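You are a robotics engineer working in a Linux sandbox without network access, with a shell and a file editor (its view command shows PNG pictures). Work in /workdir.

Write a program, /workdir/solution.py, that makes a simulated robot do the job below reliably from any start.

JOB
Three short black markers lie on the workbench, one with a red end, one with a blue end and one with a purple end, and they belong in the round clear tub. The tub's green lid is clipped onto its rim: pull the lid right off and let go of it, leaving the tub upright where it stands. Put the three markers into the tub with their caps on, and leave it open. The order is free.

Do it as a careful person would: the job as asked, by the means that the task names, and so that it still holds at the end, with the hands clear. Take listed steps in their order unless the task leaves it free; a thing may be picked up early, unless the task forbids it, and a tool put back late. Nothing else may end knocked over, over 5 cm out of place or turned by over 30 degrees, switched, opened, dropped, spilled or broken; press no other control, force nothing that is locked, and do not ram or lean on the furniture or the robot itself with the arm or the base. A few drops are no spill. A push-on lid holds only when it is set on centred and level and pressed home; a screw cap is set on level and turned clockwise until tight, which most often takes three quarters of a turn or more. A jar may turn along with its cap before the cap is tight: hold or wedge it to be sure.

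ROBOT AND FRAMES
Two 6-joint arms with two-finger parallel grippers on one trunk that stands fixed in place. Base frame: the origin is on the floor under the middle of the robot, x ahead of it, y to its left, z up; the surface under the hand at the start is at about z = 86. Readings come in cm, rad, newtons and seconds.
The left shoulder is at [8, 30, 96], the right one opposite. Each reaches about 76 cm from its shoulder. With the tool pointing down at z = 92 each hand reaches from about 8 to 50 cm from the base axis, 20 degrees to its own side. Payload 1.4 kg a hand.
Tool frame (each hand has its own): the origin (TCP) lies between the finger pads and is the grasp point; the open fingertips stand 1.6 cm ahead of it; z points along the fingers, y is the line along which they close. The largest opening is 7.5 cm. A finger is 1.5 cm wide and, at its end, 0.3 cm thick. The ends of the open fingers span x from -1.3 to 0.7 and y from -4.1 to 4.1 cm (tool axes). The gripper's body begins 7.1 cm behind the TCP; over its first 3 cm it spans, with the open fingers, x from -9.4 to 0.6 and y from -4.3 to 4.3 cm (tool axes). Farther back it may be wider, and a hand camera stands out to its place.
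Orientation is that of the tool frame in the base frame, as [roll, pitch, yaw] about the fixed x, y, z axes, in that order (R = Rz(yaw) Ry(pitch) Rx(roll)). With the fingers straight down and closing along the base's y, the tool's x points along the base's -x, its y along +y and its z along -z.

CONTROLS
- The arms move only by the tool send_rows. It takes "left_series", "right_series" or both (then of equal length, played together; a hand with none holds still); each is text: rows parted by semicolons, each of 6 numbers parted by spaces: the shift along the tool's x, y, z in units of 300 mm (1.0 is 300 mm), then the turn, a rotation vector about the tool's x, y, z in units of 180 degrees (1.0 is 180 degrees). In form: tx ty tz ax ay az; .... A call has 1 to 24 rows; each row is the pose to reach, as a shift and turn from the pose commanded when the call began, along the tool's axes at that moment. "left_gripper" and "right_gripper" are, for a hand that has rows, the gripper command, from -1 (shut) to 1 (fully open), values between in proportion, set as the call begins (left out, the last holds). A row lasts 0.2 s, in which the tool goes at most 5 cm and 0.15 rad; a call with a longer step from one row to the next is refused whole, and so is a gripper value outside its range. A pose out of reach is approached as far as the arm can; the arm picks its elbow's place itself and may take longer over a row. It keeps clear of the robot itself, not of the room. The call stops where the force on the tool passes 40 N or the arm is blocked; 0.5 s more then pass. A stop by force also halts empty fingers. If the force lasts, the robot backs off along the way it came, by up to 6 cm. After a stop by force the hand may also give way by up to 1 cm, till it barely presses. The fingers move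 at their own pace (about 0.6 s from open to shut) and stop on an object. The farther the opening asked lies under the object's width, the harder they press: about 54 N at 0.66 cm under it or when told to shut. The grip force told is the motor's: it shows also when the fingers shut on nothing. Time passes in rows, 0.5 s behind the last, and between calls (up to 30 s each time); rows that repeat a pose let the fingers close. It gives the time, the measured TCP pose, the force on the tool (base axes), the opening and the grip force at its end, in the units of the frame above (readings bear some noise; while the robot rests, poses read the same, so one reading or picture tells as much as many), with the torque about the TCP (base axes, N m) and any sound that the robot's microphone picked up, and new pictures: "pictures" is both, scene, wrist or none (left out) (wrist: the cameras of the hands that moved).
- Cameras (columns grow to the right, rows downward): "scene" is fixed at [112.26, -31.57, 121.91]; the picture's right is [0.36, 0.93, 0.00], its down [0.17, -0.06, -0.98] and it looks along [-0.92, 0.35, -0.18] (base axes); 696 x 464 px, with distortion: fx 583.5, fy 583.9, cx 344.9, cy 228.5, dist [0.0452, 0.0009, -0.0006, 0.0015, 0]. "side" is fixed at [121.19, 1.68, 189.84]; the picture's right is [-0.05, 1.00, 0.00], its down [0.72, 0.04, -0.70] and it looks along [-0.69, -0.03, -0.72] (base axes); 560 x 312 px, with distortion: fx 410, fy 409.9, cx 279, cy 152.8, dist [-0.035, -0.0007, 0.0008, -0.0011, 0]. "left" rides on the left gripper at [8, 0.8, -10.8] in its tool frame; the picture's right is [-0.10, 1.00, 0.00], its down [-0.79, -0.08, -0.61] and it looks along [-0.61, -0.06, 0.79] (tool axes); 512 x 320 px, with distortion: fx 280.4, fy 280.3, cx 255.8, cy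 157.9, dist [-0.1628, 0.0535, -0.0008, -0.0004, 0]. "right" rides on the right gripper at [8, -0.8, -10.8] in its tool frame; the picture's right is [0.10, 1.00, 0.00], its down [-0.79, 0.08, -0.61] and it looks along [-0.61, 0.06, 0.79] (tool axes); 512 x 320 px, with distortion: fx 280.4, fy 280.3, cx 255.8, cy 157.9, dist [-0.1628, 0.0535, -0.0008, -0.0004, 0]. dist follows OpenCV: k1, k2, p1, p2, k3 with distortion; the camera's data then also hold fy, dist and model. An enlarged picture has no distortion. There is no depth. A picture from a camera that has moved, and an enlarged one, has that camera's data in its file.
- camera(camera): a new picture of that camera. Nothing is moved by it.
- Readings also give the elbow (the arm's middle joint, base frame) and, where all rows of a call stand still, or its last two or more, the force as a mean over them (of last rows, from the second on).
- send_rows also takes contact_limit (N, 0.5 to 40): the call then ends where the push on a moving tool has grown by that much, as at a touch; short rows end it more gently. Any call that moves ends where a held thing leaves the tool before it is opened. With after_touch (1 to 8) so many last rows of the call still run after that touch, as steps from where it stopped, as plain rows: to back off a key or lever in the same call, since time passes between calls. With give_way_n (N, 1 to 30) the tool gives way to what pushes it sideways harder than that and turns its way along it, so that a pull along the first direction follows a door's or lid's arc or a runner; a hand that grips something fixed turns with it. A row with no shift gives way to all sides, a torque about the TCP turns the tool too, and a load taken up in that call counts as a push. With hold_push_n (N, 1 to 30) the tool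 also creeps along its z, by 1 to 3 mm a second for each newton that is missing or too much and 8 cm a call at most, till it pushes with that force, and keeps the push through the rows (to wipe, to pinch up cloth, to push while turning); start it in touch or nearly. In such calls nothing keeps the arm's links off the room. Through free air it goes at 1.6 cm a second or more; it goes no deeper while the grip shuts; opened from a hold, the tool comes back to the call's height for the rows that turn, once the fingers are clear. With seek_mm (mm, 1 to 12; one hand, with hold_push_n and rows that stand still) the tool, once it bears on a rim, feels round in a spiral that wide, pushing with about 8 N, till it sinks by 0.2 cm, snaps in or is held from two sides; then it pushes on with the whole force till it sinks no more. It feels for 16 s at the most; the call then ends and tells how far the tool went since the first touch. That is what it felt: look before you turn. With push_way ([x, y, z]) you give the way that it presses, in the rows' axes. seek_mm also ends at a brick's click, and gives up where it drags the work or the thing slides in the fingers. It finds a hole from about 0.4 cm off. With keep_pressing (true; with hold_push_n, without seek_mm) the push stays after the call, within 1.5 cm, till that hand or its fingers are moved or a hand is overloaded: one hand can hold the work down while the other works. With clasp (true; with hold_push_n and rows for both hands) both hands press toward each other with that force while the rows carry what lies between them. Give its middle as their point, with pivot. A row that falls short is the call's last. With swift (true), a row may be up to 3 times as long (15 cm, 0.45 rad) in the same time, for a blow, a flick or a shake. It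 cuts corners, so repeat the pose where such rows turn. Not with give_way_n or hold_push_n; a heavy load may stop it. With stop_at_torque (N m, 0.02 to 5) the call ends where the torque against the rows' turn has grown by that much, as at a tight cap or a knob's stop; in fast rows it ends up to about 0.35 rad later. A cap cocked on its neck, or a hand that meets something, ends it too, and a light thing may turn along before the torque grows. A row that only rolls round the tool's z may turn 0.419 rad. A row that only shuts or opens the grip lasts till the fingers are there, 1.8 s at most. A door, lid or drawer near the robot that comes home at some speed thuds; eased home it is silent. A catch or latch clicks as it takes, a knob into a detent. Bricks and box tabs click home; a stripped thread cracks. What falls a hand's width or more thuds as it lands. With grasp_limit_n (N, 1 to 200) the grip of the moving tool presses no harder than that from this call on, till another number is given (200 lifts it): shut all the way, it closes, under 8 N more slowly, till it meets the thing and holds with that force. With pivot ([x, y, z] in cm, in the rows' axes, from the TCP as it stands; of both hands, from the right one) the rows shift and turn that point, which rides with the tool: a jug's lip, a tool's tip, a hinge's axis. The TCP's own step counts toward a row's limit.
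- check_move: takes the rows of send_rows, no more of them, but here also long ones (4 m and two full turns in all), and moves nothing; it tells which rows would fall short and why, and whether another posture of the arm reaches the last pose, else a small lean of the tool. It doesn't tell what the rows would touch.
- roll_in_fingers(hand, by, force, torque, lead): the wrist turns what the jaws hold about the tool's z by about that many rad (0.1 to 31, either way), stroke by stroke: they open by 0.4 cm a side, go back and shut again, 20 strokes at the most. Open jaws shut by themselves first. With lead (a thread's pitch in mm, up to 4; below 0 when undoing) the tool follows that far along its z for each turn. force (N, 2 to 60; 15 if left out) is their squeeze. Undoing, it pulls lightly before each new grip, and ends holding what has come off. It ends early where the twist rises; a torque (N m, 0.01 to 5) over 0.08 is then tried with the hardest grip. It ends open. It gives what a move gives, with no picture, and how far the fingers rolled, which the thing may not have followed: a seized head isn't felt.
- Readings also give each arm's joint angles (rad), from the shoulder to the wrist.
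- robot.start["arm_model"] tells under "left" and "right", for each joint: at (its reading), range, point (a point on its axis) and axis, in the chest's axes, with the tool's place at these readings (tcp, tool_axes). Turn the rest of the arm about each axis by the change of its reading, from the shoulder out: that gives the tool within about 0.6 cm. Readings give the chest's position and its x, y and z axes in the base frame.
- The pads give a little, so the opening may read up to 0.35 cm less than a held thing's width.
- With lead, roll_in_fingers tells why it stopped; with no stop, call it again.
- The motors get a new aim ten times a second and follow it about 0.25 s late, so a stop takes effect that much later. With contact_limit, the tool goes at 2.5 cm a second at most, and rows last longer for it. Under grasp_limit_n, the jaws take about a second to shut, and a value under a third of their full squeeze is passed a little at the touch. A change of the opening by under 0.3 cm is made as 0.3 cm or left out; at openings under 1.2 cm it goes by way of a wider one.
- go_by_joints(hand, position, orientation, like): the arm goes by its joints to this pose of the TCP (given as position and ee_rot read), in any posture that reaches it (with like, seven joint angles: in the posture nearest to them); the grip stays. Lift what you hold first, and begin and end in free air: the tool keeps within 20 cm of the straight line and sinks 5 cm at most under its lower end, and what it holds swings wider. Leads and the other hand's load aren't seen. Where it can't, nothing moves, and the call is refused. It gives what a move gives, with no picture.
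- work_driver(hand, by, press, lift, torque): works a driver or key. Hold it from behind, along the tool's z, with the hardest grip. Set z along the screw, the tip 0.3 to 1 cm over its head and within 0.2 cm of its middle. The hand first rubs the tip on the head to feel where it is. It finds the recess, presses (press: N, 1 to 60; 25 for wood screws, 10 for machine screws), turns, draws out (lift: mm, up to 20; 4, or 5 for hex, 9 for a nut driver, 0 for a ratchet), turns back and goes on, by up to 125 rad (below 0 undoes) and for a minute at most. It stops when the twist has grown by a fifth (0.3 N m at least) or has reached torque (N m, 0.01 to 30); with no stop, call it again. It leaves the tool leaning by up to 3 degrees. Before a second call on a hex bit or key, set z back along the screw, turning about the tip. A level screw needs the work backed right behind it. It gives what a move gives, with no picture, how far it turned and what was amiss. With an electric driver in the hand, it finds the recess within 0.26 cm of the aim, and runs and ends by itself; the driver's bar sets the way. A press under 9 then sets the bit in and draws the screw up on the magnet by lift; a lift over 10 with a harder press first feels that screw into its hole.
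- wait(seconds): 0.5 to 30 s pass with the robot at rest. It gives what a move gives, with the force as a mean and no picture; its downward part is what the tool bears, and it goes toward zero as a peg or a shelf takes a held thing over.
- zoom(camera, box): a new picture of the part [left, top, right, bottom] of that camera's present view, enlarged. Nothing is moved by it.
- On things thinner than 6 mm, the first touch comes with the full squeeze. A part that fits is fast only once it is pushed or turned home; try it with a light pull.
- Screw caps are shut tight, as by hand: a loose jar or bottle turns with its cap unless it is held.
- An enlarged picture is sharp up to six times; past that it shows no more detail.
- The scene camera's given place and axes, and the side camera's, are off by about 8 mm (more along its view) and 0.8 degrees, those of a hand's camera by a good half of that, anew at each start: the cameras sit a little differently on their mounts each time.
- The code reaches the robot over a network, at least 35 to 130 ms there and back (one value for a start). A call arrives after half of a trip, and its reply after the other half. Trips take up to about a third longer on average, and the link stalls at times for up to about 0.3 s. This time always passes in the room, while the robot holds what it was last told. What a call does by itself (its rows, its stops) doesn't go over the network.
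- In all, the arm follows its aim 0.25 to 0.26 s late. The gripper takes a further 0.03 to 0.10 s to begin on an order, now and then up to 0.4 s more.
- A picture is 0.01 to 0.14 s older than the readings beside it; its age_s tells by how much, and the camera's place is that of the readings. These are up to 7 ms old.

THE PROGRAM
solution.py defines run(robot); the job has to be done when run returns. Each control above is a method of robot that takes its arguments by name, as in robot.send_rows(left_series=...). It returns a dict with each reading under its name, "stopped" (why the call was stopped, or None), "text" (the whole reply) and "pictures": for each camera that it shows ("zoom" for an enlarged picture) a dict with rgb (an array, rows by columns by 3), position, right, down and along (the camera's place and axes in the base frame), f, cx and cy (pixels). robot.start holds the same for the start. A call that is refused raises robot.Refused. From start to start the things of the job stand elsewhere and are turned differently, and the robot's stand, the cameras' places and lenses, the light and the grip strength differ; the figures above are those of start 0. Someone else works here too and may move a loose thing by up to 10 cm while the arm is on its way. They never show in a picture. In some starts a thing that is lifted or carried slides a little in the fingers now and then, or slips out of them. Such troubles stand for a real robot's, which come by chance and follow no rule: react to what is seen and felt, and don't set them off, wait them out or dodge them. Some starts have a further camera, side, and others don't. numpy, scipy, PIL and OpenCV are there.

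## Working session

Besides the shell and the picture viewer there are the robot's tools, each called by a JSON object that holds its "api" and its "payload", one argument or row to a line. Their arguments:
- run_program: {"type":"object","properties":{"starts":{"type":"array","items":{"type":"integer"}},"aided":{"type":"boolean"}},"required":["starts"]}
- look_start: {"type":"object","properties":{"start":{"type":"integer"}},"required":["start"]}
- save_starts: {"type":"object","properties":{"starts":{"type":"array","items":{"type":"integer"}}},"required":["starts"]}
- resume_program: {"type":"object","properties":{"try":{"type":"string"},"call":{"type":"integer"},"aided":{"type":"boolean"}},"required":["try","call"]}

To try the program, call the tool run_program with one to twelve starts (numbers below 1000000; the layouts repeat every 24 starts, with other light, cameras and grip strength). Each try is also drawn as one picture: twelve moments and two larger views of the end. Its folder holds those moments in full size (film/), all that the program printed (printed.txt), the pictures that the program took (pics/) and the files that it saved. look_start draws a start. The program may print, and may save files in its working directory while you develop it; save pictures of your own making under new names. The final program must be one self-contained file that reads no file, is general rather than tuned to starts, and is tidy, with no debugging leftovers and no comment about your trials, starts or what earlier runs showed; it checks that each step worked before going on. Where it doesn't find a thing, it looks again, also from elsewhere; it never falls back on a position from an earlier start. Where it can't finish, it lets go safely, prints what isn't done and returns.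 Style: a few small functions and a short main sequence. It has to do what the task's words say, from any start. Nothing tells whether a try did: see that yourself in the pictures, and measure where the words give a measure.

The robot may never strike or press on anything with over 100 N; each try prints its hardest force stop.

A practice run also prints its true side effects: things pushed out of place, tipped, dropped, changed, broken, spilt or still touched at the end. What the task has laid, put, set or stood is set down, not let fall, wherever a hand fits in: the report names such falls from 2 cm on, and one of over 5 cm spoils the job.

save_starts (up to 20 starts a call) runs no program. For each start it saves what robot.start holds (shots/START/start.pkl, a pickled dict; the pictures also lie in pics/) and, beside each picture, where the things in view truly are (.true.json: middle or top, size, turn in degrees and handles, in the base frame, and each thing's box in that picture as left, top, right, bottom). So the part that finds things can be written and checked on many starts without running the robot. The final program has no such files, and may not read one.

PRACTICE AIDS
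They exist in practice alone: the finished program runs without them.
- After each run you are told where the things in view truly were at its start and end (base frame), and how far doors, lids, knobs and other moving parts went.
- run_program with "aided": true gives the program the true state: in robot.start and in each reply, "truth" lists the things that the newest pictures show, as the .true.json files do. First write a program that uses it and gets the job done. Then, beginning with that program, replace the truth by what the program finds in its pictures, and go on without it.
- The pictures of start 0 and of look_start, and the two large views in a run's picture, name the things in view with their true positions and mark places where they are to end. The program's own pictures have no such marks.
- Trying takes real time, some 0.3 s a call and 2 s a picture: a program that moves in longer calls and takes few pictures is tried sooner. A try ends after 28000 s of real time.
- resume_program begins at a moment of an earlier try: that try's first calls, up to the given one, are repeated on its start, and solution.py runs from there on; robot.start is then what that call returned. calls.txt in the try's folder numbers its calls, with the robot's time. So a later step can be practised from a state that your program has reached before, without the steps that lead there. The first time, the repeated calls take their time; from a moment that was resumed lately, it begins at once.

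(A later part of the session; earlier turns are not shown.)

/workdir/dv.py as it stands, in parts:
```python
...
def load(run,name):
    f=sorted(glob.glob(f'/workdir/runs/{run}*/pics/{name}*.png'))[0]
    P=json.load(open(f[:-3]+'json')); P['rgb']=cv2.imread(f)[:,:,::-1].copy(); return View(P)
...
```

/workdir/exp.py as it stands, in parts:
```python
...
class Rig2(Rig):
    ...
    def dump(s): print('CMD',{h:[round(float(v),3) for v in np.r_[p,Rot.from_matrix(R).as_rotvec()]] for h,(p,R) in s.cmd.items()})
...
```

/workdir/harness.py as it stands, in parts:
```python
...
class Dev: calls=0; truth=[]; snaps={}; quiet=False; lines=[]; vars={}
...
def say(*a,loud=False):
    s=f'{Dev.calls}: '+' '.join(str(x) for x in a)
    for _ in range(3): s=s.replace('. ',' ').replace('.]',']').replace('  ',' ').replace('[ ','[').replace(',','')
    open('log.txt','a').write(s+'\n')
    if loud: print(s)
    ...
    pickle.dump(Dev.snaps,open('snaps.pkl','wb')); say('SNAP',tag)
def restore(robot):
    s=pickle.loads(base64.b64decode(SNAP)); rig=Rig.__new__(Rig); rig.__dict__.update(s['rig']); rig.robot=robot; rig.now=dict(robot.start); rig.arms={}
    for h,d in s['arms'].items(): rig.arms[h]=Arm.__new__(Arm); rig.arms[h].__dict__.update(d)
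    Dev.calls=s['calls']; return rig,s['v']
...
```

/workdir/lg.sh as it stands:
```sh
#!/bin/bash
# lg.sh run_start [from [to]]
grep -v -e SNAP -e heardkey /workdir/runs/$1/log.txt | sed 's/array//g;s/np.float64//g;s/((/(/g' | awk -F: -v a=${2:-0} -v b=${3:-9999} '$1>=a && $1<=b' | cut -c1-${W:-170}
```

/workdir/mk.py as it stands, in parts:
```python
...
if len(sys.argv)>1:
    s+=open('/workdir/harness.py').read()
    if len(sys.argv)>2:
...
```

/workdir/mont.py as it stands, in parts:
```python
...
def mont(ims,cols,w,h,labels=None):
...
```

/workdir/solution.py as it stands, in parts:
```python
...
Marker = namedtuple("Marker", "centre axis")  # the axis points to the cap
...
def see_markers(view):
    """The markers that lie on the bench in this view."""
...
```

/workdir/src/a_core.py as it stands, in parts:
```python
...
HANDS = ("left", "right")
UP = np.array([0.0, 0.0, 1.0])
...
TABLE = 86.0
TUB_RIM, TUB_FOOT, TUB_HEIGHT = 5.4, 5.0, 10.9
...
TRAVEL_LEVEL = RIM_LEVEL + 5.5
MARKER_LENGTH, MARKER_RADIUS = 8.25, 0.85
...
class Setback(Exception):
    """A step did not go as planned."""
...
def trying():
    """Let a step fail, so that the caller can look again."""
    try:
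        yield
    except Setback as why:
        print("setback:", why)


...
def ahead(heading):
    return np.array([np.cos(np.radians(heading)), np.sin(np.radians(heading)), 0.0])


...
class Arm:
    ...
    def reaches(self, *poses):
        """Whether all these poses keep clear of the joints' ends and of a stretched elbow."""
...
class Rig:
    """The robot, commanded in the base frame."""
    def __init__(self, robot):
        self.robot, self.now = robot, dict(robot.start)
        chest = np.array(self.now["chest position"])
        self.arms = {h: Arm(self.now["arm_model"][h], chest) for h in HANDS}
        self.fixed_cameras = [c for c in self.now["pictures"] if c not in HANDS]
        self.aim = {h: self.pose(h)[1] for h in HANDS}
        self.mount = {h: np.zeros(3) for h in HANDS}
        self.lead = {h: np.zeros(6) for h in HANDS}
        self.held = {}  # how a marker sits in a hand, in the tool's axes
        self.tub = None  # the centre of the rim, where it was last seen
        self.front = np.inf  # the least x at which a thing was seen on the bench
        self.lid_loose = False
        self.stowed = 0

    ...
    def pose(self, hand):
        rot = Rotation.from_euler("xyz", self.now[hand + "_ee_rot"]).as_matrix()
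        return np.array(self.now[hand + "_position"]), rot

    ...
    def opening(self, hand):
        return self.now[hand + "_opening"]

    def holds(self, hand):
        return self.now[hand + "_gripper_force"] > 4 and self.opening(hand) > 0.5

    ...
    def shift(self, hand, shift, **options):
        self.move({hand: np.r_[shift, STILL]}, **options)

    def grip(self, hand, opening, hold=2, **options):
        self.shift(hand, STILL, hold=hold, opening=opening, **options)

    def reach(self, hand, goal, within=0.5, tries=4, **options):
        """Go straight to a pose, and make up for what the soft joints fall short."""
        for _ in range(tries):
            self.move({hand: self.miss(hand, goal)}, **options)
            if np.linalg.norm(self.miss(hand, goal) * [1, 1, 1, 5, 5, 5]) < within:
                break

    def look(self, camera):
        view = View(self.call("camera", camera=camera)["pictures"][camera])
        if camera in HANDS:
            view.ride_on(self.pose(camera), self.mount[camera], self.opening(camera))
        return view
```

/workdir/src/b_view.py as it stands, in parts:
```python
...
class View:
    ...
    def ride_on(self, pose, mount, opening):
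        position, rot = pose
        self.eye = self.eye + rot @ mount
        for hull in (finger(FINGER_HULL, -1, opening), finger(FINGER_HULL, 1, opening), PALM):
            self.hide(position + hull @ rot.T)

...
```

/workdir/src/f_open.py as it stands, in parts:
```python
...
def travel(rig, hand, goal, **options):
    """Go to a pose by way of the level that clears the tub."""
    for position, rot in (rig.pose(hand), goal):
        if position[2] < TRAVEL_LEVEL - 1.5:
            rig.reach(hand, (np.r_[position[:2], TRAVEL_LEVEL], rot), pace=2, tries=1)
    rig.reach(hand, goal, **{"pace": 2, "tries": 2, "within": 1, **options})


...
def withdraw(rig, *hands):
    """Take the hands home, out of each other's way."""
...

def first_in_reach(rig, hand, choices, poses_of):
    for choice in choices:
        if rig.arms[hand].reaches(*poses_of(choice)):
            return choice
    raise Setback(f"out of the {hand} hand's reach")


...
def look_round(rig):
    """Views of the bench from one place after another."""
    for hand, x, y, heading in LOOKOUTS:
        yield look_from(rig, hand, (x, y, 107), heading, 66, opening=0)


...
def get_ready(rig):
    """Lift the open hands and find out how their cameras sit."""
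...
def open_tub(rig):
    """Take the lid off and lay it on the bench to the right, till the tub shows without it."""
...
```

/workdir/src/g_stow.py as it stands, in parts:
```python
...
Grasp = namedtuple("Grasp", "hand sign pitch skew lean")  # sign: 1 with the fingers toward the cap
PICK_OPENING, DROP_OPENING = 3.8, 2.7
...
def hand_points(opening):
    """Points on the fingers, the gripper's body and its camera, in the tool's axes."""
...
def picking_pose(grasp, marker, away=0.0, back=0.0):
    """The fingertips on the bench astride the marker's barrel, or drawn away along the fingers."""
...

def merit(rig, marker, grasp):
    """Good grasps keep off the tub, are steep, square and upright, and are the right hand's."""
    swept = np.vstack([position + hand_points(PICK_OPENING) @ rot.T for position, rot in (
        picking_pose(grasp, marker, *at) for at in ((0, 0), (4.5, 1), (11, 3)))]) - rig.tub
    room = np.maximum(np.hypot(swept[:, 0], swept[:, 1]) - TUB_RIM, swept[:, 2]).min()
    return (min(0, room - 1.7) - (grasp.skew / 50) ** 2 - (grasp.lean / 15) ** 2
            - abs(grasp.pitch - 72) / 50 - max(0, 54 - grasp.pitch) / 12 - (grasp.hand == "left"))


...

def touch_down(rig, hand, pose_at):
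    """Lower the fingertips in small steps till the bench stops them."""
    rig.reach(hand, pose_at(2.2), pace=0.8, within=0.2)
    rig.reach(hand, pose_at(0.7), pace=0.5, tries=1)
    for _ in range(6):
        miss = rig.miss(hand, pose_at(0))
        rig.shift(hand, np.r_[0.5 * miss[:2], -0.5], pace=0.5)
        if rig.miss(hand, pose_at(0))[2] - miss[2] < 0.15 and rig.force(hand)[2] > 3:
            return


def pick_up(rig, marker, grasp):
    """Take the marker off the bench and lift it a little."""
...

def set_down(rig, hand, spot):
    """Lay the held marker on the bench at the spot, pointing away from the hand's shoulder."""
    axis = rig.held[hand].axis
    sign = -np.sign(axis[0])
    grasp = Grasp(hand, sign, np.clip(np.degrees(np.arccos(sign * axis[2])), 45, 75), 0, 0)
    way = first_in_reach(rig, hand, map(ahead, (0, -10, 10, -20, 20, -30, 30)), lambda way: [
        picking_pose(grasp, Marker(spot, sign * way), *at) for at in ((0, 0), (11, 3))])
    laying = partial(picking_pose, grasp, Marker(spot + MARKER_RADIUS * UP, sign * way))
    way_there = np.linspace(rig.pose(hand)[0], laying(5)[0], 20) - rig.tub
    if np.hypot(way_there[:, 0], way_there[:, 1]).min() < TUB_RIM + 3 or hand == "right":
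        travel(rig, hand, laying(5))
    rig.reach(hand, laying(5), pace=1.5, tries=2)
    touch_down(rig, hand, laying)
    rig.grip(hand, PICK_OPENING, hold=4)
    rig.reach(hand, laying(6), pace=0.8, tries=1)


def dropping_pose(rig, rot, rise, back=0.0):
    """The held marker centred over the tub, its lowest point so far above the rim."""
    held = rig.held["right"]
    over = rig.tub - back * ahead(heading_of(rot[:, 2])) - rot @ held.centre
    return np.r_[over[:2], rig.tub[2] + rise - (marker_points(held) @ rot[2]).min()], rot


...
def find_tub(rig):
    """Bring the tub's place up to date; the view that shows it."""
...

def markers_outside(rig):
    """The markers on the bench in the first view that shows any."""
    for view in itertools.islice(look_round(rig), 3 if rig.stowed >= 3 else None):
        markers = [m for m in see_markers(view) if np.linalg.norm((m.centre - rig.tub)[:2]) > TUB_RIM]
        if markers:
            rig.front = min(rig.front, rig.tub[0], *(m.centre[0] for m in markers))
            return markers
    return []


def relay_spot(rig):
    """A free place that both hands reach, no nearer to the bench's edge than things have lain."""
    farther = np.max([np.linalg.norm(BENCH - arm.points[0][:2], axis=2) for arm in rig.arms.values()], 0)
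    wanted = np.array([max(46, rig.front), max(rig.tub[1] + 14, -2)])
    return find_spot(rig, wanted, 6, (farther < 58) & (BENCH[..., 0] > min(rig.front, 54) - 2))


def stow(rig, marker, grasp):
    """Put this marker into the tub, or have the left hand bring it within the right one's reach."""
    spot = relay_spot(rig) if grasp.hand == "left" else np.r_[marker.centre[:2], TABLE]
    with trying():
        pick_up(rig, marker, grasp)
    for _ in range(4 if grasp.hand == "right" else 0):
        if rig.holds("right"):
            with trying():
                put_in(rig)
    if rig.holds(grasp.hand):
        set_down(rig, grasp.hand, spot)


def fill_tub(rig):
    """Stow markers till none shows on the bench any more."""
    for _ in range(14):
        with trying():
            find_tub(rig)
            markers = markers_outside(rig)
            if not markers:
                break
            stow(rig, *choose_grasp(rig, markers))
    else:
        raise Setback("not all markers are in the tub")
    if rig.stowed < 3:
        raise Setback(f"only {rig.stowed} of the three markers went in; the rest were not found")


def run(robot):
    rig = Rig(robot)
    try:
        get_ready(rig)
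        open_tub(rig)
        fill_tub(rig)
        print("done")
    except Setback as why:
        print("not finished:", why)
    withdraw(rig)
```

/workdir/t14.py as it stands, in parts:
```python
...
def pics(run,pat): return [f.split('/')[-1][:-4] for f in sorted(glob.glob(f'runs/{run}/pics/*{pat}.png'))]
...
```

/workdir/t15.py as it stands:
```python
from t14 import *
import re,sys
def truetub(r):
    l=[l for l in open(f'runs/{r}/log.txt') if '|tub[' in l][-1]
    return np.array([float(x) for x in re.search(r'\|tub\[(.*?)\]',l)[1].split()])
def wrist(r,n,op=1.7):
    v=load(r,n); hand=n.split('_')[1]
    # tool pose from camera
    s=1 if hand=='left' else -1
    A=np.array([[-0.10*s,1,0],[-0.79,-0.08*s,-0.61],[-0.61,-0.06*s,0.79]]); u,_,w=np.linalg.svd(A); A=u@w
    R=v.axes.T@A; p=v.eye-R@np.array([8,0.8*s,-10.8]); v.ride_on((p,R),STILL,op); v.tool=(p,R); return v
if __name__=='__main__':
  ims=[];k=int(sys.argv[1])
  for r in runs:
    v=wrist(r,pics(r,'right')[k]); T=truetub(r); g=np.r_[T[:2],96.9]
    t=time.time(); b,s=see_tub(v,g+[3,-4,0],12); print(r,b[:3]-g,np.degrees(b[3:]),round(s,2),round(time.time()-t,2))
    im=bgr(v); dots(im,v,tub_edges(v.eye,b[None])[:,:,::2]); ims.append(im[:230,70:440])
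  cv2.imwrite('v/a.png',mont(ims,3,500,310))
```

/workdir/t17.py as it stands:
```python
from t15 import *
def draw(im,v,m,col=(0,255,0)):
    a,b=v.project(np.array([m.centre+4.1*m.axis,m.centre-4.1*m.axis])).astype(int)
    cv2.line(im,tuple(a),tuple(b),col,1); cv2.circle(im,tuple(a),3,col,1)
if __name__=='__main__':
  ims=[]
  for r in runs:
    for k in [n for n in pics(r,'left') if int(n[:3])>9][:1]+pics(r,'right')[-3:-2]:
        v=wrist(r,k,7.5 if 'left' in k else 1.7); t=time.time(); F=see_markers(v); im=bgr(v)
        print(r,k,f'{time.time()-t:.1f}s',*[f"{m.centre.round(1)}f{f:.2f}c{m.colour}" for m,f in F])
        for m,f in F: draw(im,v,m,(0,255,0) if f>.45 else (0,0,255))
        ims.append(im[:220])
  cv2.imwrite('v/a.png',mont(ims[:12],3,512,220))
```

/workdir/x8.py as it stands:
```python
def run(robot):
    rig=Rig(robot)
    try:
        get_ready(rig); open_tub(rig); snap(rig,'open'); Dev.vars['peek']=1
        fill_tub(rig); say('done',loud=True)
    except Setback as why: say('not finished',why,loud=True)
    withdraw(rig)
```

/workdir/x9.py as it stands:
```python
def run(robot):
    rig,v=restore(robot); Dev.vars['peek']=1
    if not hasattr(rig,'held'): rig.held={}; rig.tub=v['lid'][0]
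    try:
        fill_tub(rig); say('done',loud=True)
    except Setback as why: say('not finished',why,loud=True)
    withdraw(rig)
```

View /workdir/v/a.png

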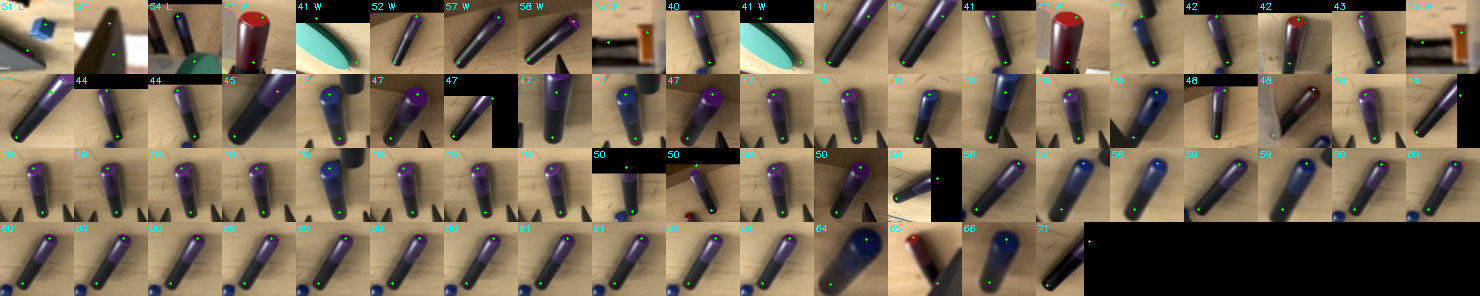

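```bash
cd /workdir && python - <<'E'
def sub(f,a,b):
    s=open(f).read(); assert s.count(a)==1,(f,a,s.count(a)); open(f,'w').write(s.replace(a,b))
def between(f,a,b,new):
    s=open(f).read(); i=s.index(a); j=s.index(b,i) if b else len(s); open(f,'w').write(s[:i]+new+s[j:])
f='src/g_stow.py'
between(f,'def merit(','def touch_down','''def failures(rig, marker):
    """The grasps that have come to nothing at this marker's place."""
    return [grasp for place, grasp in rig.failed if np.linalg.norm((place - marker.centre)[:2]) < 3]


def merit(rig, marker, grasp):
    """Good grasps keep off the tub, are steep, square, upright and untried, and are the right hand's."""
    swept = np.vstack([position + hand_points(PICK_OPENING) @ rot.T for position, rot in (
        picking_pose(grasp, marker, *at) for at in ((0, 0), (4.5, 1), (11, 3)))]) - rig.tub
    room = np.maximum(np.hypot(swept[:, 0], swept[:, 1]) - TUB_RIM, swept[:, 2]).min()
    tried = sum(0.2 + 0.1 * np.equal(grasp[1:], other[1:]).sum() * (grasp.hand == other.hand)
                for other in failures(rig, marker))
    return (min(0, room - 1.7) - (grasp.skew / 50) ** 2 - (grasp.lean / 15) ** 2 - tried
            - abs(grasp.pitch - 72) / 50 - max(0, 54 - grasp.pitch) / 12 - (grasp.hand == "left"))


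def choose_grasp(rig, markers):
    """The marker that can be taken best, and how."""
    grasps = [Grasp(hand, *rest) for hand, steepest in (("right", 88), ("left", 64))
              for rest in itertools.product((-1, 1), range(steepest, 44, -4), range(-30, 31, 10),
                                            (-10, 0, 10))]
    choices = [(marker, grasp) for marker in markers for grasp in grasps
               if picking_pose(grasp, marker)[1][0, 2] > -0.2]
    merits = np.array([merit(rig, *choice) for choice in choices])
    for index in np.argsort(-merits)[:np.sum(merits > -3.5)]:
        marker, grasp = choices[index]
        position, rot = picking_pose(grasp, marker, 11, 3)
        above = np.r_[position[:2], TRAVEL_LEVEL], rot
        if rig.arms[grasp.hand].reaches(picking_pose(grasp, marker), above):
            return marker, grasp
    rig.failed += [(marker.centre, Grasp(None, 0, 0, 0, 0)) for marker in markers]
    raise Setback("a marker is out of reach")


def see_again(rig, hand, marker):
    """The same marker as the hand's camera has it now."""
    def off(seen):
        return np.linalg.norm((seen.centre - marker.centre)[:2]) + 35 * (1 - seen.axis @ marker.axis)

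    seen = min(see_markers(rig.look(hand)), key=off, default=None)
    if seen is None or off(seen) > 4:
        raise Setback("the marker is not where it was")
    return seen


''')
between(f,'def set_down(','def dropping_pose','''def set_down(rig, hand, laying):
    """Lay the held marker on the bench, by the poses that would pick it up there."""
    way_there = np.linspace(rig.pose(hand)[0], laying(5)[0], 20) - rig.tub
    if np.hypot(way_there[:, 0], way_there[:, 1]).min() < TUB_RIM + 3 or hand == "right":
        travel(rig, hand, laying(5))
    rig.reach(hand, laying(5), pace=1.5, tries=2)
    touch_down(rig, hand, laying)
    rig.grip(hand, PICK_OPENING, hold=4)
    rig.reach(hand, laying(6), pace=0.8, tries=1)


def pass_on(rig, spot):
    """Lay the left hand's marker at the spot, pointing ahead, for the right hand to take."""
    axis = rig.held["left"].axis
    sign = -np.sign(axis[0])
    grasp = Grasp("left", sign, np.clip(np.degrees(np.arccos(sign * axis[2])), 45, 75), 0, 0)
    layings = (partial(picking_pose, grasp, Marker(spot + MARKER_RADIUS * UP, sign * ahead(heading)))
               for heading in (0, -10, 10, -20, 20, -30, 30))
    set_down(rig, "left", first_in_reach(rig, "left", layings, lambda at: [at(), at(11, 3)]))


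''')
between(f,'def markers_outside(','def relay_spot','''def markers_outside(rig):
    """The markers that show on the bench; more views are taken where picking has failed."""
    markers = []
    views = itertools.islice(look_round(rig), 3 if rig.stowed >= 3 else None)
    for number, view in enumerate(views):
        markers += [m for m in see_markers(view) if np.linalg.norm((m.centre - rig.tub)[:2]) > TUB_RIM]
        if any(len(failures(rig, marker)) <= number for marker in markers):
            break
    rig.front = min(rig.front, rig.tub[0], *(marker.centre[0] for marker in markers))
    return markers


''')
between(f,'def stow(',None,'''def stow(rig, marker, grasp):
    """Put this marker into the tub, or have the left hand bring it within the right one's reach."""
    hand = grasp.hand
    deliver = partial(put_in, rig) if hand == "right" else partial(pass_on, rig, relay_spot(rig))
    put_back = partial(set_down, rig, hand, partial(picking_pose, grasp, marker))
    with trying():
        pick_up(rig, marker, grasp)
    if not rig.holds(hand):
        rig.failed.append((marker.centre, grasp))
    for step in [deliver] * 4 + [put_back, partial(let_go, rig, hand)]:
        if rig.holds(hand):
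            with trying():
                step()


def fill_tub(rig):
    """Stow markers till none shows on the bench any more."""
    for _ in range(16):
        with trying():
            find_tub(rig)
            markers = markers_outside(rig)
            if not markers or rig.stowed >= 3 and all(failures(rig, marker) for marker in markers):
                break
            stow(rig, *choose_grasp(rig, markers))
    if rig.stowed < 3:
        raise Setback(f"only {rig.stowed} of the three markers were put into the tub")


def run(robot):
    rig = Rig(robot)
    try:
        get_ready(rig)
        open_tub(rig)
        fill_tub(rig)
        print("done")
    except Setback as why:
        print("not finished:", why)
    for hand in filter(rig.holds, HANDS):
        with trying():
            let_go(rig, hand)
    withdraw(rig)
''')
sub('src/f_open.py','''def first_in_reach(''','''def let_go(rig, hand):
    """Lower what the hand holds till it touches, and open the fingers."""
    with contextlib.suppress(Setback):
        rig.shift(hand, (TABLE + 1 - rig.pose(hand)[0][2]) * UP, pace=1, contact_limit=8)
    rig.grip(hand, 3.8, hold=4)


def first_in_reach(''')
sub('src/a_core.py','''        self.lid_loose = False
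''','''        self.failed = []  # places and grasps at which no marker was got
        self.lid_loose = False
''')
sub('harness.py',"def restore(robot):","""_look=Rig.look
def _dlook(self,camera):
    v=_look(self,camera)
    if camera in HANDS: Dev.vars.setdefault('looks',{})[Dev.calls]=(self.opening(camera),self.mount[camera]); pickle.dump(Dev.vars['looks'],open('looks.pkl','wb'))
    return v
Rig.look=_dlook
def restore(robot):""")
open('x9.py','w').write('''def run(robot):
    rig,v=restore(robot); Dev.vars['peek']=1
    rig.failed=[]; rig.front=np.inf; rig.stowed=0
    if not hasattr(rig,'held'): rig.held={}; rig.tub=v['lid'][0]
    try:
        fill_tub(rig); say('done',loud=True)
    except Setback as why: say('not finished',why,loud=True)
    withdraw(rig)
''')
E
cat mk.py; grep SNAP runs/032_start15/log.txt runs/032_start3/log.txt; python mk.py x8.py && python -c "import ast;ast.parse(open('solution.py').read())"
```

```text
"mk.py [exp.py [run call]]"
import sys,glob,pickle,base64
s=''.join(open(f).read() for f in sorted(glob.glob('/workdir/src/*.py')))
if len(sys.argv)>1:
    s+=open('/workdir/harness.py').read()
    if len(sys.argv)>2:
        sn=pickle.load(open(glob.glob(f'/workdir/runs/{sys.argv[2]}*/snaps.pkl')[0],'rb'))[int(sys.argv[3])]
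        s+=f'SNAP={base64.b64encode(pickle.dumps(sn))!r}\n'
    s+=open(sys.argv[1]).read()
open('/workdir/solution.py','w').write(s.rstrip()+'\n')
runs/032_start15/log.txt:84: SNAP open
runs/032_start3/log.txt:67: SNAP open
```

{"api": "run_program", "payload": {
  "starts": [15,3,1,11,14,21],
  "aided": true
}}

```text
start 15: the program ran to its end; ended at 632 s after 372 calls; force stops 0; side effects: none; picture: runs/033_start15/film.png
truly, at the start (base frame, cm): parts tub middle [52.7, -11.8, 91.5], turned -88.0 degrees; mini marker middle [57.3, 0.0, 86.9], turned -90.0 degrees; mini marker middle [63.3, 6.0, 86.9], turned -90.0 degrees; mini marker middle [57.3, 13.0, 86.9], turned -90.0 degrees; marker cap middle [54.3, 13.0, 86.9], turned -90.0 degrees; parts tub lid middle [52.7, -11.8, 96.7], turned -88.0 degrees; marker cap middle [60.3, 6.0, 86.9], turned -90.0 degrees; marker cap middle [54.3, 0.0, 86.9], turned -90.0 degrees; thick printed peg middle [75.5, -29.5, 87.5], turned -90.0 degrees; printed peg middle [77.0, -24.5, 87.5], turned -90.0 degrees; printed hook middle [78.1, -36.6, 86.4], turned -140.0 degrees; model wheel middle [79.7, 18.3, 86.3], turned -84.0 degrees; model kit runner middle [81.0, 21.0, 86.3], turned -84.0 degrees; index card middle [78.0, -11.5, 86.1], turned -94.0 degrees
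truly, at the end (base frame, cm): parts tub middle [53.3, -10.7, 91.5], turned -87.0 degrees; mini marker middle [53.7, -11.9, 87.3], turned -90.0 degrees; mini marker middle [53.5, -9.6, 88.9], turned 93.0 degrees; mini marker middle [53.9, -9.9, 87.2], turned -86.0 degrees; parts tub lid middle [52.1, -42.9, 86.5], turned -114.0 degrees; marker cap middle [50.7, -11.9, 87.3], turned -90.0 degrees; marker cap middle [50.5, -9.7, 88.9], turned 93.0 degrees; marker cap middle [50.9, -10.1, 87.2], turned -86.0 degrees
truly, parts that move: bench scale tare button slides from 0 (shut) to 2 (open) mm: -0 at the start, -0 to -0 on the way, -0 at the end; bent steel tab turns from -20 (shut) to 70 (open) degrees: 40 at the start, 40 to 40 on the way, 40 at the end
136: setback: the marker is not where it was
275: setback: the marker is not where it was
371: done

start 3: the program ran to its end; ended at 669 s after 396 calls; force stops 0; side effects: none; picture: runs/033_start3/film.png
truly, at the start (base frame, cm): parts tub middle [59.6, -9.5, 91.5], turned -7.0 degrees; mini marker middle [52.3, 0.0, 86.9], turned -90.0 degrees; mini marker middle [58.3, 6.0, 86.9], turned -90.0 degrees; mini marker middle [52.3, 13.0, 86.9], turned -90.0 degrees; marker cap middle [49.3, 13.0, 86.9], turned -90.0 degrees; marker cap middle [55.3, 6.0, 86.9], turned -90.0 degrees; parts tub lid middle [59.6, -9.5, 96.7], turned -7.0 degrees; thick printed peg middle [70.5, -29.5, 87.5], turned -90.0 degrees; marker cap middle [49.3, 0.0, 86.9], turned -90.0 degrees; printed peg middle [72.0, -24.5, 87.5], turned -90.0 degrees; printed hook middle [73.1, -36.6, 86.4], turned -140.0 degrees; model kit runner middle [76.0, 21.0, 86.3], turned -84.0 degrees; model wheel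 middle [74.7, 18.3, 86.3], turned -84.0 degrees; model gear middle [77.5, 24.2, 86.3], turned -84.0 degrees; index card middle [73.0, -11.5, 86.1], turned -94.0 degrees; printed roller middle [77.8, 41.4, 89.5], turned -90.0 degrees
truly, at the end (base frame, cm): parts tub middle [60.0, -9.1, 91.5], turned -7.0 degrees; mini marker middle [60.9, -9.6, 87.3], turned 116.0 degrees; mini marker middle [52.8, 6.4, 86.8], turned -60.0 degrees; mini marker middle [60.1, -8.0, 87.3], turned -63.0 degrees; parts tub lid middle [50.7, -38.1, 86.5], turned -35.0 degrees; marker cap middle [50.3, 4.8, 86.8], turned -60.0 degrees; marker cap middle [58.2, -10.9, 87.3], turned 116.0 degrees; marker cap middle [57.4, -9.3, 87.3], turned -63.0 degrees; thick printed peg middle [70.5, -29.5, 87.5], turned -90.0 degrees
truly, parts that move: bent steel tab turns from -20 (shut) to 70 (open) degrees: 40 at the start, 40 to 40 on the way, 40 at the end
96: setback: the tub is not where it was
96: setback: out of the right hand's reach
96: setback: out of the right hand's reach
96: setback: out of the right hand's reach
171: setback: the tub is not where it was
178: setback: the tub does not show under the marker
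186: setback: the tub does not show under the marker
227: setback: the tub does not show under the marker
293: setback: the marker is not where it was
329: setback: the tub is not where it was
329: setback: out of the right hand's reach
329: setback: out of the right hand's reach
329: setback: out of the right hand's reach
350: setback: the marker is not where it was
380: setback: out of the right hand's reach
380: setback: out of the right hand's reach
380: setback: out of the right hand's reach
380: setback: out of the right hand's reach
393: setback: out of the right hand's reach
393: setback: out of the right hand's reach
393: setback: out of the right hand's reach
393: setback: out of the right hand's reach
393: setback: out of the right hand's reach
393: setback: out of the right hand's reach
393: setback: out of the right hand's reach
393: not finished only 2 of the three markers were put into the tub

start 1: the program ran to its end; ended at 316 s after 184 calls; force stops 0; side effects: none; picture: runs/033_start1/film.png
truly, at the start (base frame, cm): parts tub middle [49.6, -17.3, 91.5], turned 46.0 degrees; mini marker middle [42.3, 0.0, 86.9], turned -90.0 degrees; mini marker middle [48.3, 6.0, 86.9], turned -90.0 degrees; mini marker middle [42.3, 13.0, 86.9], turned -90.0 degrees; marker cap middle [39.3, 13.0, 86.9], turned -90.0 degrees; parts tub lid middle [49.6, -17.3, 96.7], turned 46.0 degrees; thick printed peg middle [60.5, -29.5, 87.5], turned -90.0 degrees; printed peg middle [62.0, -24.5, 87.5], turned -90.0 degrees; printed hook middle [63.1, -36.6, 86.4], turned -140.0 degrees; marker cap middle [45.3, 6.0, 86.9], turned -90.0 degrees; model gear middle [67.5, 24.2, 86.3], turned -84.0 degrees; model kit runner middle [66.0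, 21.0, 86.3], turned -84.0 degrees; bent steel tab middle [67.2, 37.0, 88.7], turned to 40.0 degrees (shut -20.0, open 70.0); model wheel middle [64.7, 18.3, 86.3], turned -84.0 degrees; index card middle [63.0, -11.5, 86.1], turned -94.0 degrees; marker cap middle [39.3, 0.0, 86.9], turned -90.0 degrees
truly, at the end (base frame, cm): parts tub middle [57.8, -7.8, 91.5], turned 133.0 degrees; mini marker middle [42.3, 0.0, 86.9], turned -90.0 degrees; mini marker middle [48.3, 6.0, 86.9], turned -90.0 degrees; mini marker middle [42.3, 13.0, 86.9], turned -90.0 degrees; marker cap middle [39.3, 13.0, 86.9], turned -90.0 degrees; marker cap middle [45.3, 6.0, 86.9], turned -90.0 degrees; thick printed peg middle [60.5, -29.5, 87.5], turned -90.0 degrees; printed peg middle [62.0, -24.5, 87.5], turned -90.0 degrees; printed hook middle [63.1, -36.6, 86.4], turned -140.0 degrees; marker cap middle [39.3, 0.0, 86.9], turned -90.0 degrees; parts tub lid middle [58.3, -7.3, 97.2], turned 130.0 degrees; bent steel tab middle [67.2, 37.0, 88.7], turned to 40.0 degrees (shut -20.0, open 70.0); printed roller middle [67.8, 41.4, 89.5], turned -90.0 degrees; model kit runner middle [66.0, 21.0, 86.3], turned -84.0 degrees; model gear middle [67.5, 24.2, 86.3], turned -84.0 degrees; model wheel middle [64.7, 18.3, 86.3], turned -84.0 degrees
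truly, parts that move: bent steel tab turns from -20 (shut) to 70 (open) degrees: 40 at the start, 40 to 40 on the way, 40 at the end; bench scale tare button slides from 0 (shut) to 2 (open) mm: -0 at the start, -0 to -0 on the way, -0 at the end
45: setback: the tub is not between the hands
108: setback: the fingers missed the lid's edge
132: setback: the fingers missed the lid's edge
153: setback: the fingers missed the lid's edge
181: setback: the fingers missed the lid's edge
184: not finished the lid is still on the tub

start 11: the program ran to its end; ended at 457 s after 271 calls; force stops 0; side effects: none; picture: runs/033_start11/film.png
truly, at the start (base frame, cm): parts tub middle [50.1, -22.8, 91.5], turned -17.0 degrees; mini marker middle [52.3, 0.0, 86.9], turned -90.0 degrees; mini marker middle [58.3, 6.0, 86.9], turned -90.0 degrees; mini marker middle [52.3, 13.0, 86.9], turned -90.0 degrees; marker cap middle [49.3, 13.0, 86.9], turned -90.0 degrees; parts tub lid middle [50.1, -22.8, 96.7], turned -17.0 degrees; marker cap middle [55.3, 6.0, 86.9], turned -90.0 degrees; marker cap middle [49.3, 0.0, 86.9], turned -90.0 degrees; model kit runner middle [76.0, 21.0, 86.3], turned -84.0 degrees; model wheel middle [74.7, 18.3, 86.3], turned -84.0 degrees; model gear middle [77.5, 24.2, 86.3], turned -84.0 degrees; bent steel tab middle [77.2, 37.0, 88.7], turned to 40.0 degrees (shut -20.0, open 70.0); printed roller middle [77.8, 41.4, 89.5], turned -90.0 degrees; thick printed peg middle [70.5, -29.5, 87.5], turned -90.0 degrees; printed peg middle [72.0, -24.5, 87.5], turned -90.0 degrees; printed hook middle [73.1, -36.6, 86.4], turned -140.0 degrees
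truly, at the end (base frame, cm): parts tub middle [50.9, -21.9, 91.5], turned -13.0 degrees; mini marker middle [50.9, -20.4, 87.2], turned -74.0 degrees; mini marker middle [50.8, -21.9, 88.2], turned -57.0 degrees; mini marker middle [51.9, -22.9, 87.2], turned -60.0 degrees; marker cap middle [48.1, -23.1, 87.7], turned -57.0 degrees; marker cap middle [49.3, -24.4, 87.2], turned -60.0 degrees; marker cap middle [48.0, -21.3, 87.2], turned -74.0 degrees; parts tub lid middle [51.1, -49.8, 86.5], turned -38.0 degrees; thick printed peg middle [70.5, -29.5, 87.5], turned -90.0 degrees; printed peg middle [72.0, -24.5, 87.5], turned -90.0 degrees
truly, parts that move: bent steel tab turns from -20 (shut) to 70 (open) degrees: 40 at the start, 40 to 40 on the way, 40 at the end; bench scale tare button slides from 0 (shut) to 2 (open) mm: -0 at the start, -0 to -0 on the way, -0 at the end
269: done

start 14: the program ran to its end; ended at 393 s after 258 calls; force stops 0; side effects: none; picture: runs/033_start14/film.png
truly, at the start (base frame, cm): parts tub middle [52.6, -14.7, 91.5], turned 86.0 degrees; mini marker middle [47.3, 5.0, 86.9], turned -90.0 degrees; mini marker middle [53.3, 11.0, 86.9], turned -90.0 degrees; mini marker middle [47.3, 18.0, 86.9], turned -90.0 degrees; marker cap middle [44.3, 18.0, 86.9], turned -90.0 degrees; parts tub lid middle [52.6, -14.7, 96.7], turned 86.0 degrees; marker cap middle [50.3, 11.0, 86.9], turned -90.0 degrees; marker cap middle [44.3, 5.0, 86.9], turned -90.0 degrees; thick printed peg middle [65.5, -24.5, 87.5], turned -90.0 degrees; printed hook middle [68.1, -31.6, 86.4], turned -140.0 degrees; printed peg middle [67.0, -19.5, 87.5], turned -90.0 degrees; model wheel middle [69.7, 23.3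, 86.3], turned -84.0 degrees; model kit runner middle [71.0, 26.0, 86.3], turned -84.0 degrees; model gear middle [72.5, 29.2, 86.3], turned -84.0 degrees; index card middle [68.5, 8.5, 86.1], turned -87.0 degrees; printed test cube middle [76.0, -33.5, 87.0], turned -75.0 degrees
truly, at the end (base frame, cm): parts tub middle [53.4, -14.2, 91.5], turned 92.0 degrees; mini marker middle [54.4, 4.2, 86.8], turned -58.0 degrees; mini marker middle [53.3, 11.0, 86.9], turned -90.0 degrees; mini marker middle [47.3, 18.0, 86.9], turned -90.0 degrees; parts tub lid middle [44.9, -33.7, 86.5], turned 69.0 degrees; marker cap middle [44.3, 18.0, 86.9], turned -90.0 degrees; marker cap middle [50.3, 11.0, 86.9], turned -90.0 degrees; thick printed peg middle [65.5, -24.5, 87.5], turned -90.0 degrees; marker cap middle [51.9, 2.7, 86.8], turned -58.0 degrees; printed hook middle [68.1, -31.6, 86.4], turned -140.0 degrees; printed peg middle [67.0, -19.5, 87.5], turned -90.0 degrees; model wheel middle [69.7, 23.3, 86.3], turned -84.0 degrees; model kit runner middle [71.0, 26.0, 86.3], turned -84.0 degrees; model gear middle [72.5, 29.2, 86.3], turned -84.0 degrees
truly, parts that move: bent steel tab turns from -20 (shut) to 70 (open) degrees: 40 at the start, 40 to 40 on the way, 40 at the end; bench scale tare button slides from 0 (shut) to 2 (open) mm: -0 at the start, -0 to -0 on the way, -0 at the end
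100: setback: the tub is not where it was
107: setback: the tub does not show under the marker
110: setback: the tub does not show under the marker
113: setback: the tub is not where it was
151: setback: the tub does not show under the marker
154: setback: the tub does not show under the marker
157: setback: the tub does not show under the marker
160: setback: the tub does not show under the marker
197: setback: the tub is not where it was
200: setback: the tub is not where it was
200: setback: out of the right hand's reach
200: setback: out of the right hand's reach
242: setback: out of the right hand's reach
242: setback: out of the right hand's reach
242: setback: out of the right hand's reach
242: setback: out of the right hand's reach
255: setback: out of the right hand's reach
255: setback: out of the right hand's reach
255: setback: out of the right hand's reach
255: setback: out of the right hand's reach
255: setback: out of the right hand's reach
255: setback: out of the right hand's reach
255: setback: out of the right hand's reach
255: setback: out of the right hand's reach
255: setback: out of the right hand's reach
255: setback: out of the right hand's reach
255: setback: out of the right hand's reach
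255: setback: out of the right hand's reach
255: not finished only 0 of the three markers were put into the tub

start 21: the program ran to its end; ended at 418 s after 243 calls; force stops 0; side effects: none; picture: runs/033_start21/film.png
truly, at the start (base frame, cm): parts tub middle [53.1, -16.6, 91.5], turned 106.0 degrees; mini marker middle [47.3, 10.0, 86.9], turned -90.0 degrees; mini marker middle [53.3, 16.0, 86.9], turned -90.0 degrees; mini marker middle [47.3, 23.0, 86.9], turned -90.0 degrees; marker cap middle [44.3, 23.0, 86.9], turned -90.0 degrees; marker cap middle [50.3, 16.0, 86.9], turned -90.0 degrees; marker cap middle [44.3, 10.0, 86.9], turned -90.0 degrees; parts tub lid middle [53.1, -16.6, 96.7], turned 106.0 degrees; thick printed peg middle [65.5, -19.5, 87.5], turned -90.0 degrees; printed hook middle [68.1, -26.6, 86.4], turned -140.0 degrees; model wheel middle [69.7, 28.3, 86.3], turned -84.0 degrees; model kit runner middle [71.0, 31.0, 86.3], turned -84.0 degrees; printed peg middle [67.0, -14.5, 87.5], turned -90.0 degrees; model gear middle [72.5, 34.2, 86.3], turned -84.0 degrees; index card middle [68.5, 13.5, 86.1], turned -87.0 degrees; bench scale tare button middle [67.9, -50.5, 87.9], slid to -0.0 (shut 0.0, open 0.2)
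truly, at the end (base frame, cm): parts tub middle [53.6, -15.7, 91.5], turned 99.0 degrees; mini marker middle [53.6, -14.2, 87.3], turned -71.0 degrees; mini marker middle [54.4, -16.9, 87.3], turned 110.0 degrees; mini marker middle [53.8, -15.6, 88.2], turned -71.0 degrees; parts tub lid middle [45.1, -40.8, 86.5], turned 72.0 degrees; marker cap middle [51.0, -16.6, 88.1], turned -70.0 degrees; marker cap middle [51.6, -17.9, 87.3], turned 110.0 degrees; marker cap middle [50.7, -15.1, 87.3], turned -71.0 degrees; thick printed peg middle [65.5, -19.5, 87.5], turned -90.0 degrees; printed hook middle [68.1, -26.6, 86.4], turned -140.0 degrees; model wheel middle [69.7, 28.3, 86.3], turned -84.0 degrees; printed peg middle [67.0, -14.5, 87.5], turned -90.0 degrees; model kit runner middle [71.0, 31.0, 86.3], turned -84.0 degrees; bench scale tare button middle [67.9, -50.5, 87.9], slid to -0.0 (shut 0.0, open 0.2); model gear middle [72.5, 34.2, 86.3], turned -84.0 degrees
truly, parts that move: bench scale tare button slides from 0 (shut) to 2 (open) mm: -0 at the start, -0 to -0 on the way, -0 at the end; bent steel tab turns from -20 (shut) to 70 (open) degrees: 40 at the start, 40 to 40 on the way, 40 at the end
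241: done
```

```bash
cd /workdir && cat > l2.sh <<'E'
#!/bin/bash
./lg.sh $@ | sed 's/|tub\[.*//' | grep -v ': m\['
E
chmod +x l2.sh; ./l2.sh 033_start14 70 200 | grep -e see_tub -e setback -e held -e choose -e 'grip r' | cut -c1-130; echo; ./l2.sh 033_start3 66 230 | grep -e see_tub -e setback -e held -e choose | cut -c1-130
```

```text
78: see_tub ([56 -13.7 94.3]) 'true' ([53.1 -13.9 97 ]))
80: choose_grasp ([48.2 5.2 87.2]) ('right' -1 60 10 0))
95: grip right 1.61 12.7
100: see_held ([1.6 0 0.8]) 76)
100: see_tub ([53.6 -14.1 97.3]) 'true' ([53.4 -14.2 97 ]))
100: setback: the tub is not where it was
103: see_held ([1.6 0 0.9]) 78)
103: see_tub ([55 -13.6 94.6]) 'true' ([53.4 -14.2 97 ]))
105: see_held ([1.6 0 0.9]) 78)
105: see_tub ([53.5 -13.9 97.3]) 'true' ([53.4 -14.2 97 ]))
107: see_held ([1.5 0 0.9]) 78)
107: see_tub None
107: setback: the tub does not show under the marker
110: see_held ([1.6 0 0.9]) 77)
110: see_tub None
110: setback: the tub does not show under the marker
113: see_held ([1.6 0 0.9]) 78)
113: see_tub ([60.2 -9.1 98.4]) 'true' ([53.4 -14.2 97 ]))
113: setback: the tub is not where it was
127: grip right 3.81 0.0
131: see_tub ([57.4 -12.5 98.5]) 'true' ([53.4 -14.2 97 ]))
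133: choose_grasp ([49.5 5.2 87 ]) ('right' -1 60 10 0))
147: grip right 1.61 11.8
151: see_held ([1.2 -0 0.6]) 61)
151: see_tub None
151: setback: the tub does not show under the marker
154: see_held ([1.2 -0 0.6]) 61)
154: see_tub None
154: setback: the tub does not show under the marker
157: see_held ([1.3 0 0.6]) 61)
157: see_tub None
157: setback: the tub does not show under the marker
160: see_held ([1.2 0 0.6]) 61)
160: see_tub None
160: setback: the tub does not show under the marker
175: grip right 3.81 0.1
179: see_tub ([54.6 -14.3 96.2]) 'true' ([53.4 -14.2 97 ]))
181: choose_grasp ([51.6 5.1 86.5]) ('right' -1 56 0 0))
193: grip right 1.61 12.8
197: see_held ([0.5 0 0.9]) 63)
197: see_tub ([61.8 -6.8 96.9]) 'true' ([53.4 -14.2 97 ]))
197: setback: the tub is not where it was
200: see_held ([0.8 0 0.6]) 57)
200: see_tub ([74.1 -7.5 99.4]) 'true' ([53.4 -14.2 97 ]))
200: setback: the tub is not where it was
200: setback: out of the right hand's reach
200: setback: out of the right hand's reach

77: see_tub ([59.5 -9.7 98.6]) 'true' ([59.9 -9.1 97 ]))
79: choose_grasp ([52.7 -0.1 88.2]) ('right' -1 56 10 -10))
96: see_held ([0.5 0 0.9]) 59)
96: see_tub ([70.4 -0.4 93.9]) 'true' ([59.9 -9.1 97 ]))
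96: setback: the tub is not where it was
96: setback: out of the right hand's reach
96: setback: out of the right hand's reach
96: setback: out of the right hand's reach
114: see_tub ([67.1 -2.4 94.8]) 'true' ([59.9 -9.1 97 ]))
116: choose_grasp ([52.4 12.6 88.3]) ('left' -1 64 0 0))
149: see_tub ([65.1 -3 93 ]) 'true' ([59.9 -9.1 97 ]))
151: choose_grasp ([51.2 7.5 88 ]) ('right' -1 56 20 0))
171: see_held ([0.7 0 0.7]) 58)
171: see_tub ([61.6 -7.9 97.6]) 'true' ([59.9 -9.1 97 ]))
171: setback: the tub is not where it was
174: see_held ([0.7 -0 0.6]) 58)
174: see_tub ([61 -8.3 97.1]) 'true' ([59.9 -9.1 97 ]))
178: see_held ([0.6 0 0.8]) 59)
178: see_tub None
178: setback: the tub does not show under the marker
181: see_held ([0.5 0 0.8]) 59)
181: see_tub ([60.8 -8.5 97.3]) 'true' ([59.9 -9.1 97 ]))
186: see_held ([0.6 0 0.8]) 59)
186: see_tub None
186: setback: the tub does not show under the marker
189: see_held ([0.6 -0 0.8]) 59)
189: see_tub ([60.7 -8.7 97.3]) 'true' ([59.9 -9.1 97 ]))
193: see_held ([0.6 0 0.8]) 59)
193: see_tub ([60.3 -8.5 97.4]) 'true' ([59.9 -9.1 97 ]))
203: see_tub ([60.5 -9.2 97.5]) 'true' ([60 -9.1 97 ]))
205: choose_grasp ([55.9 -0.5 86.3]) ('right' -1 52 0 -10))
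224: see_held ([0.6 -0 0.7]) 54)
224: see_tub ([60.8 -8.6 97.1]) 'true' ([60 -9.1 97 ]))
227: see_held ([0.6 -0 0.7]) 54)
227: see_tub None
227: setback: the tub does not show under the marker
230: see_held ([0.6 -0 0.7]) 54)
230: see_tub ([60.7 -8.6 97.3]) 'true' ([60 -9.1 97 ]))
```

```bash
cd /workdir && cat > pm.py <<'E'
from t17 import *
from functools import lru_cache
@lru_cache(99)
def picmap(run):
    cs=[int(l.split()[0]) for l in open(f'runs/{run}/calls.txt') if l.split()[-1] in('camera','zoom')]
    ps=[n for n in pics(run,'') if not n.startswith('000')]
    return dict(zip(cs,ps))
def look(run,c):
    op,mount=pickle.load(open(f'runs/{run}/looks.pkl','rb'))[c]; v=wrist(run,picmap(run)[c],op)
    w=load(run,picmap(run)[c]); w.ride_on(v.tool,mount,op); w.tool=v.tool; return w
def looks(run): return sorted(pickle.load(open(f'runs/{run}/looks.pkl','rb')))
E
cat > sv.py <<'E'
# sv.py run c1,c2 [run c..] : show the hand pictures of log calls
from pm import *
ims=[];lab=[]
for r,cs in zip(sys.argv[1::2],sys.argv[2::2]):
    for c in cs.split(','): ims.append(bgr(load(r,picmap(r)[int(c)]))); lab.append(f'{r[4:]} {c}')
cv2.imwrite('v/a.png',mont(ims,3,500,312,lab))
E
python sv.py 033_start14 100,107,110,151 033_start3 96,171
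```

```text
(no output)
```

View /workdir/v/a.png

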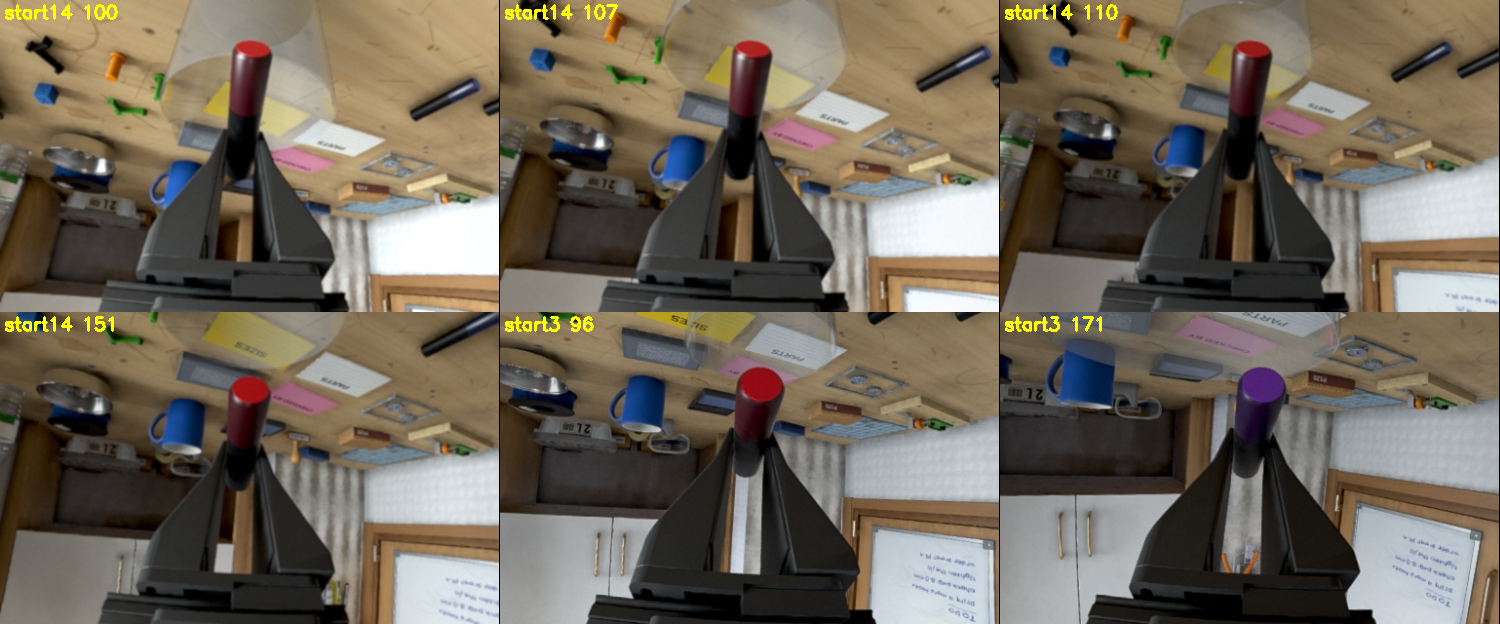

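```bash
cd /workdir && python sv.py 033_start14 78,131,179 033_start3 77,114,149
```

```text
(no output)
```

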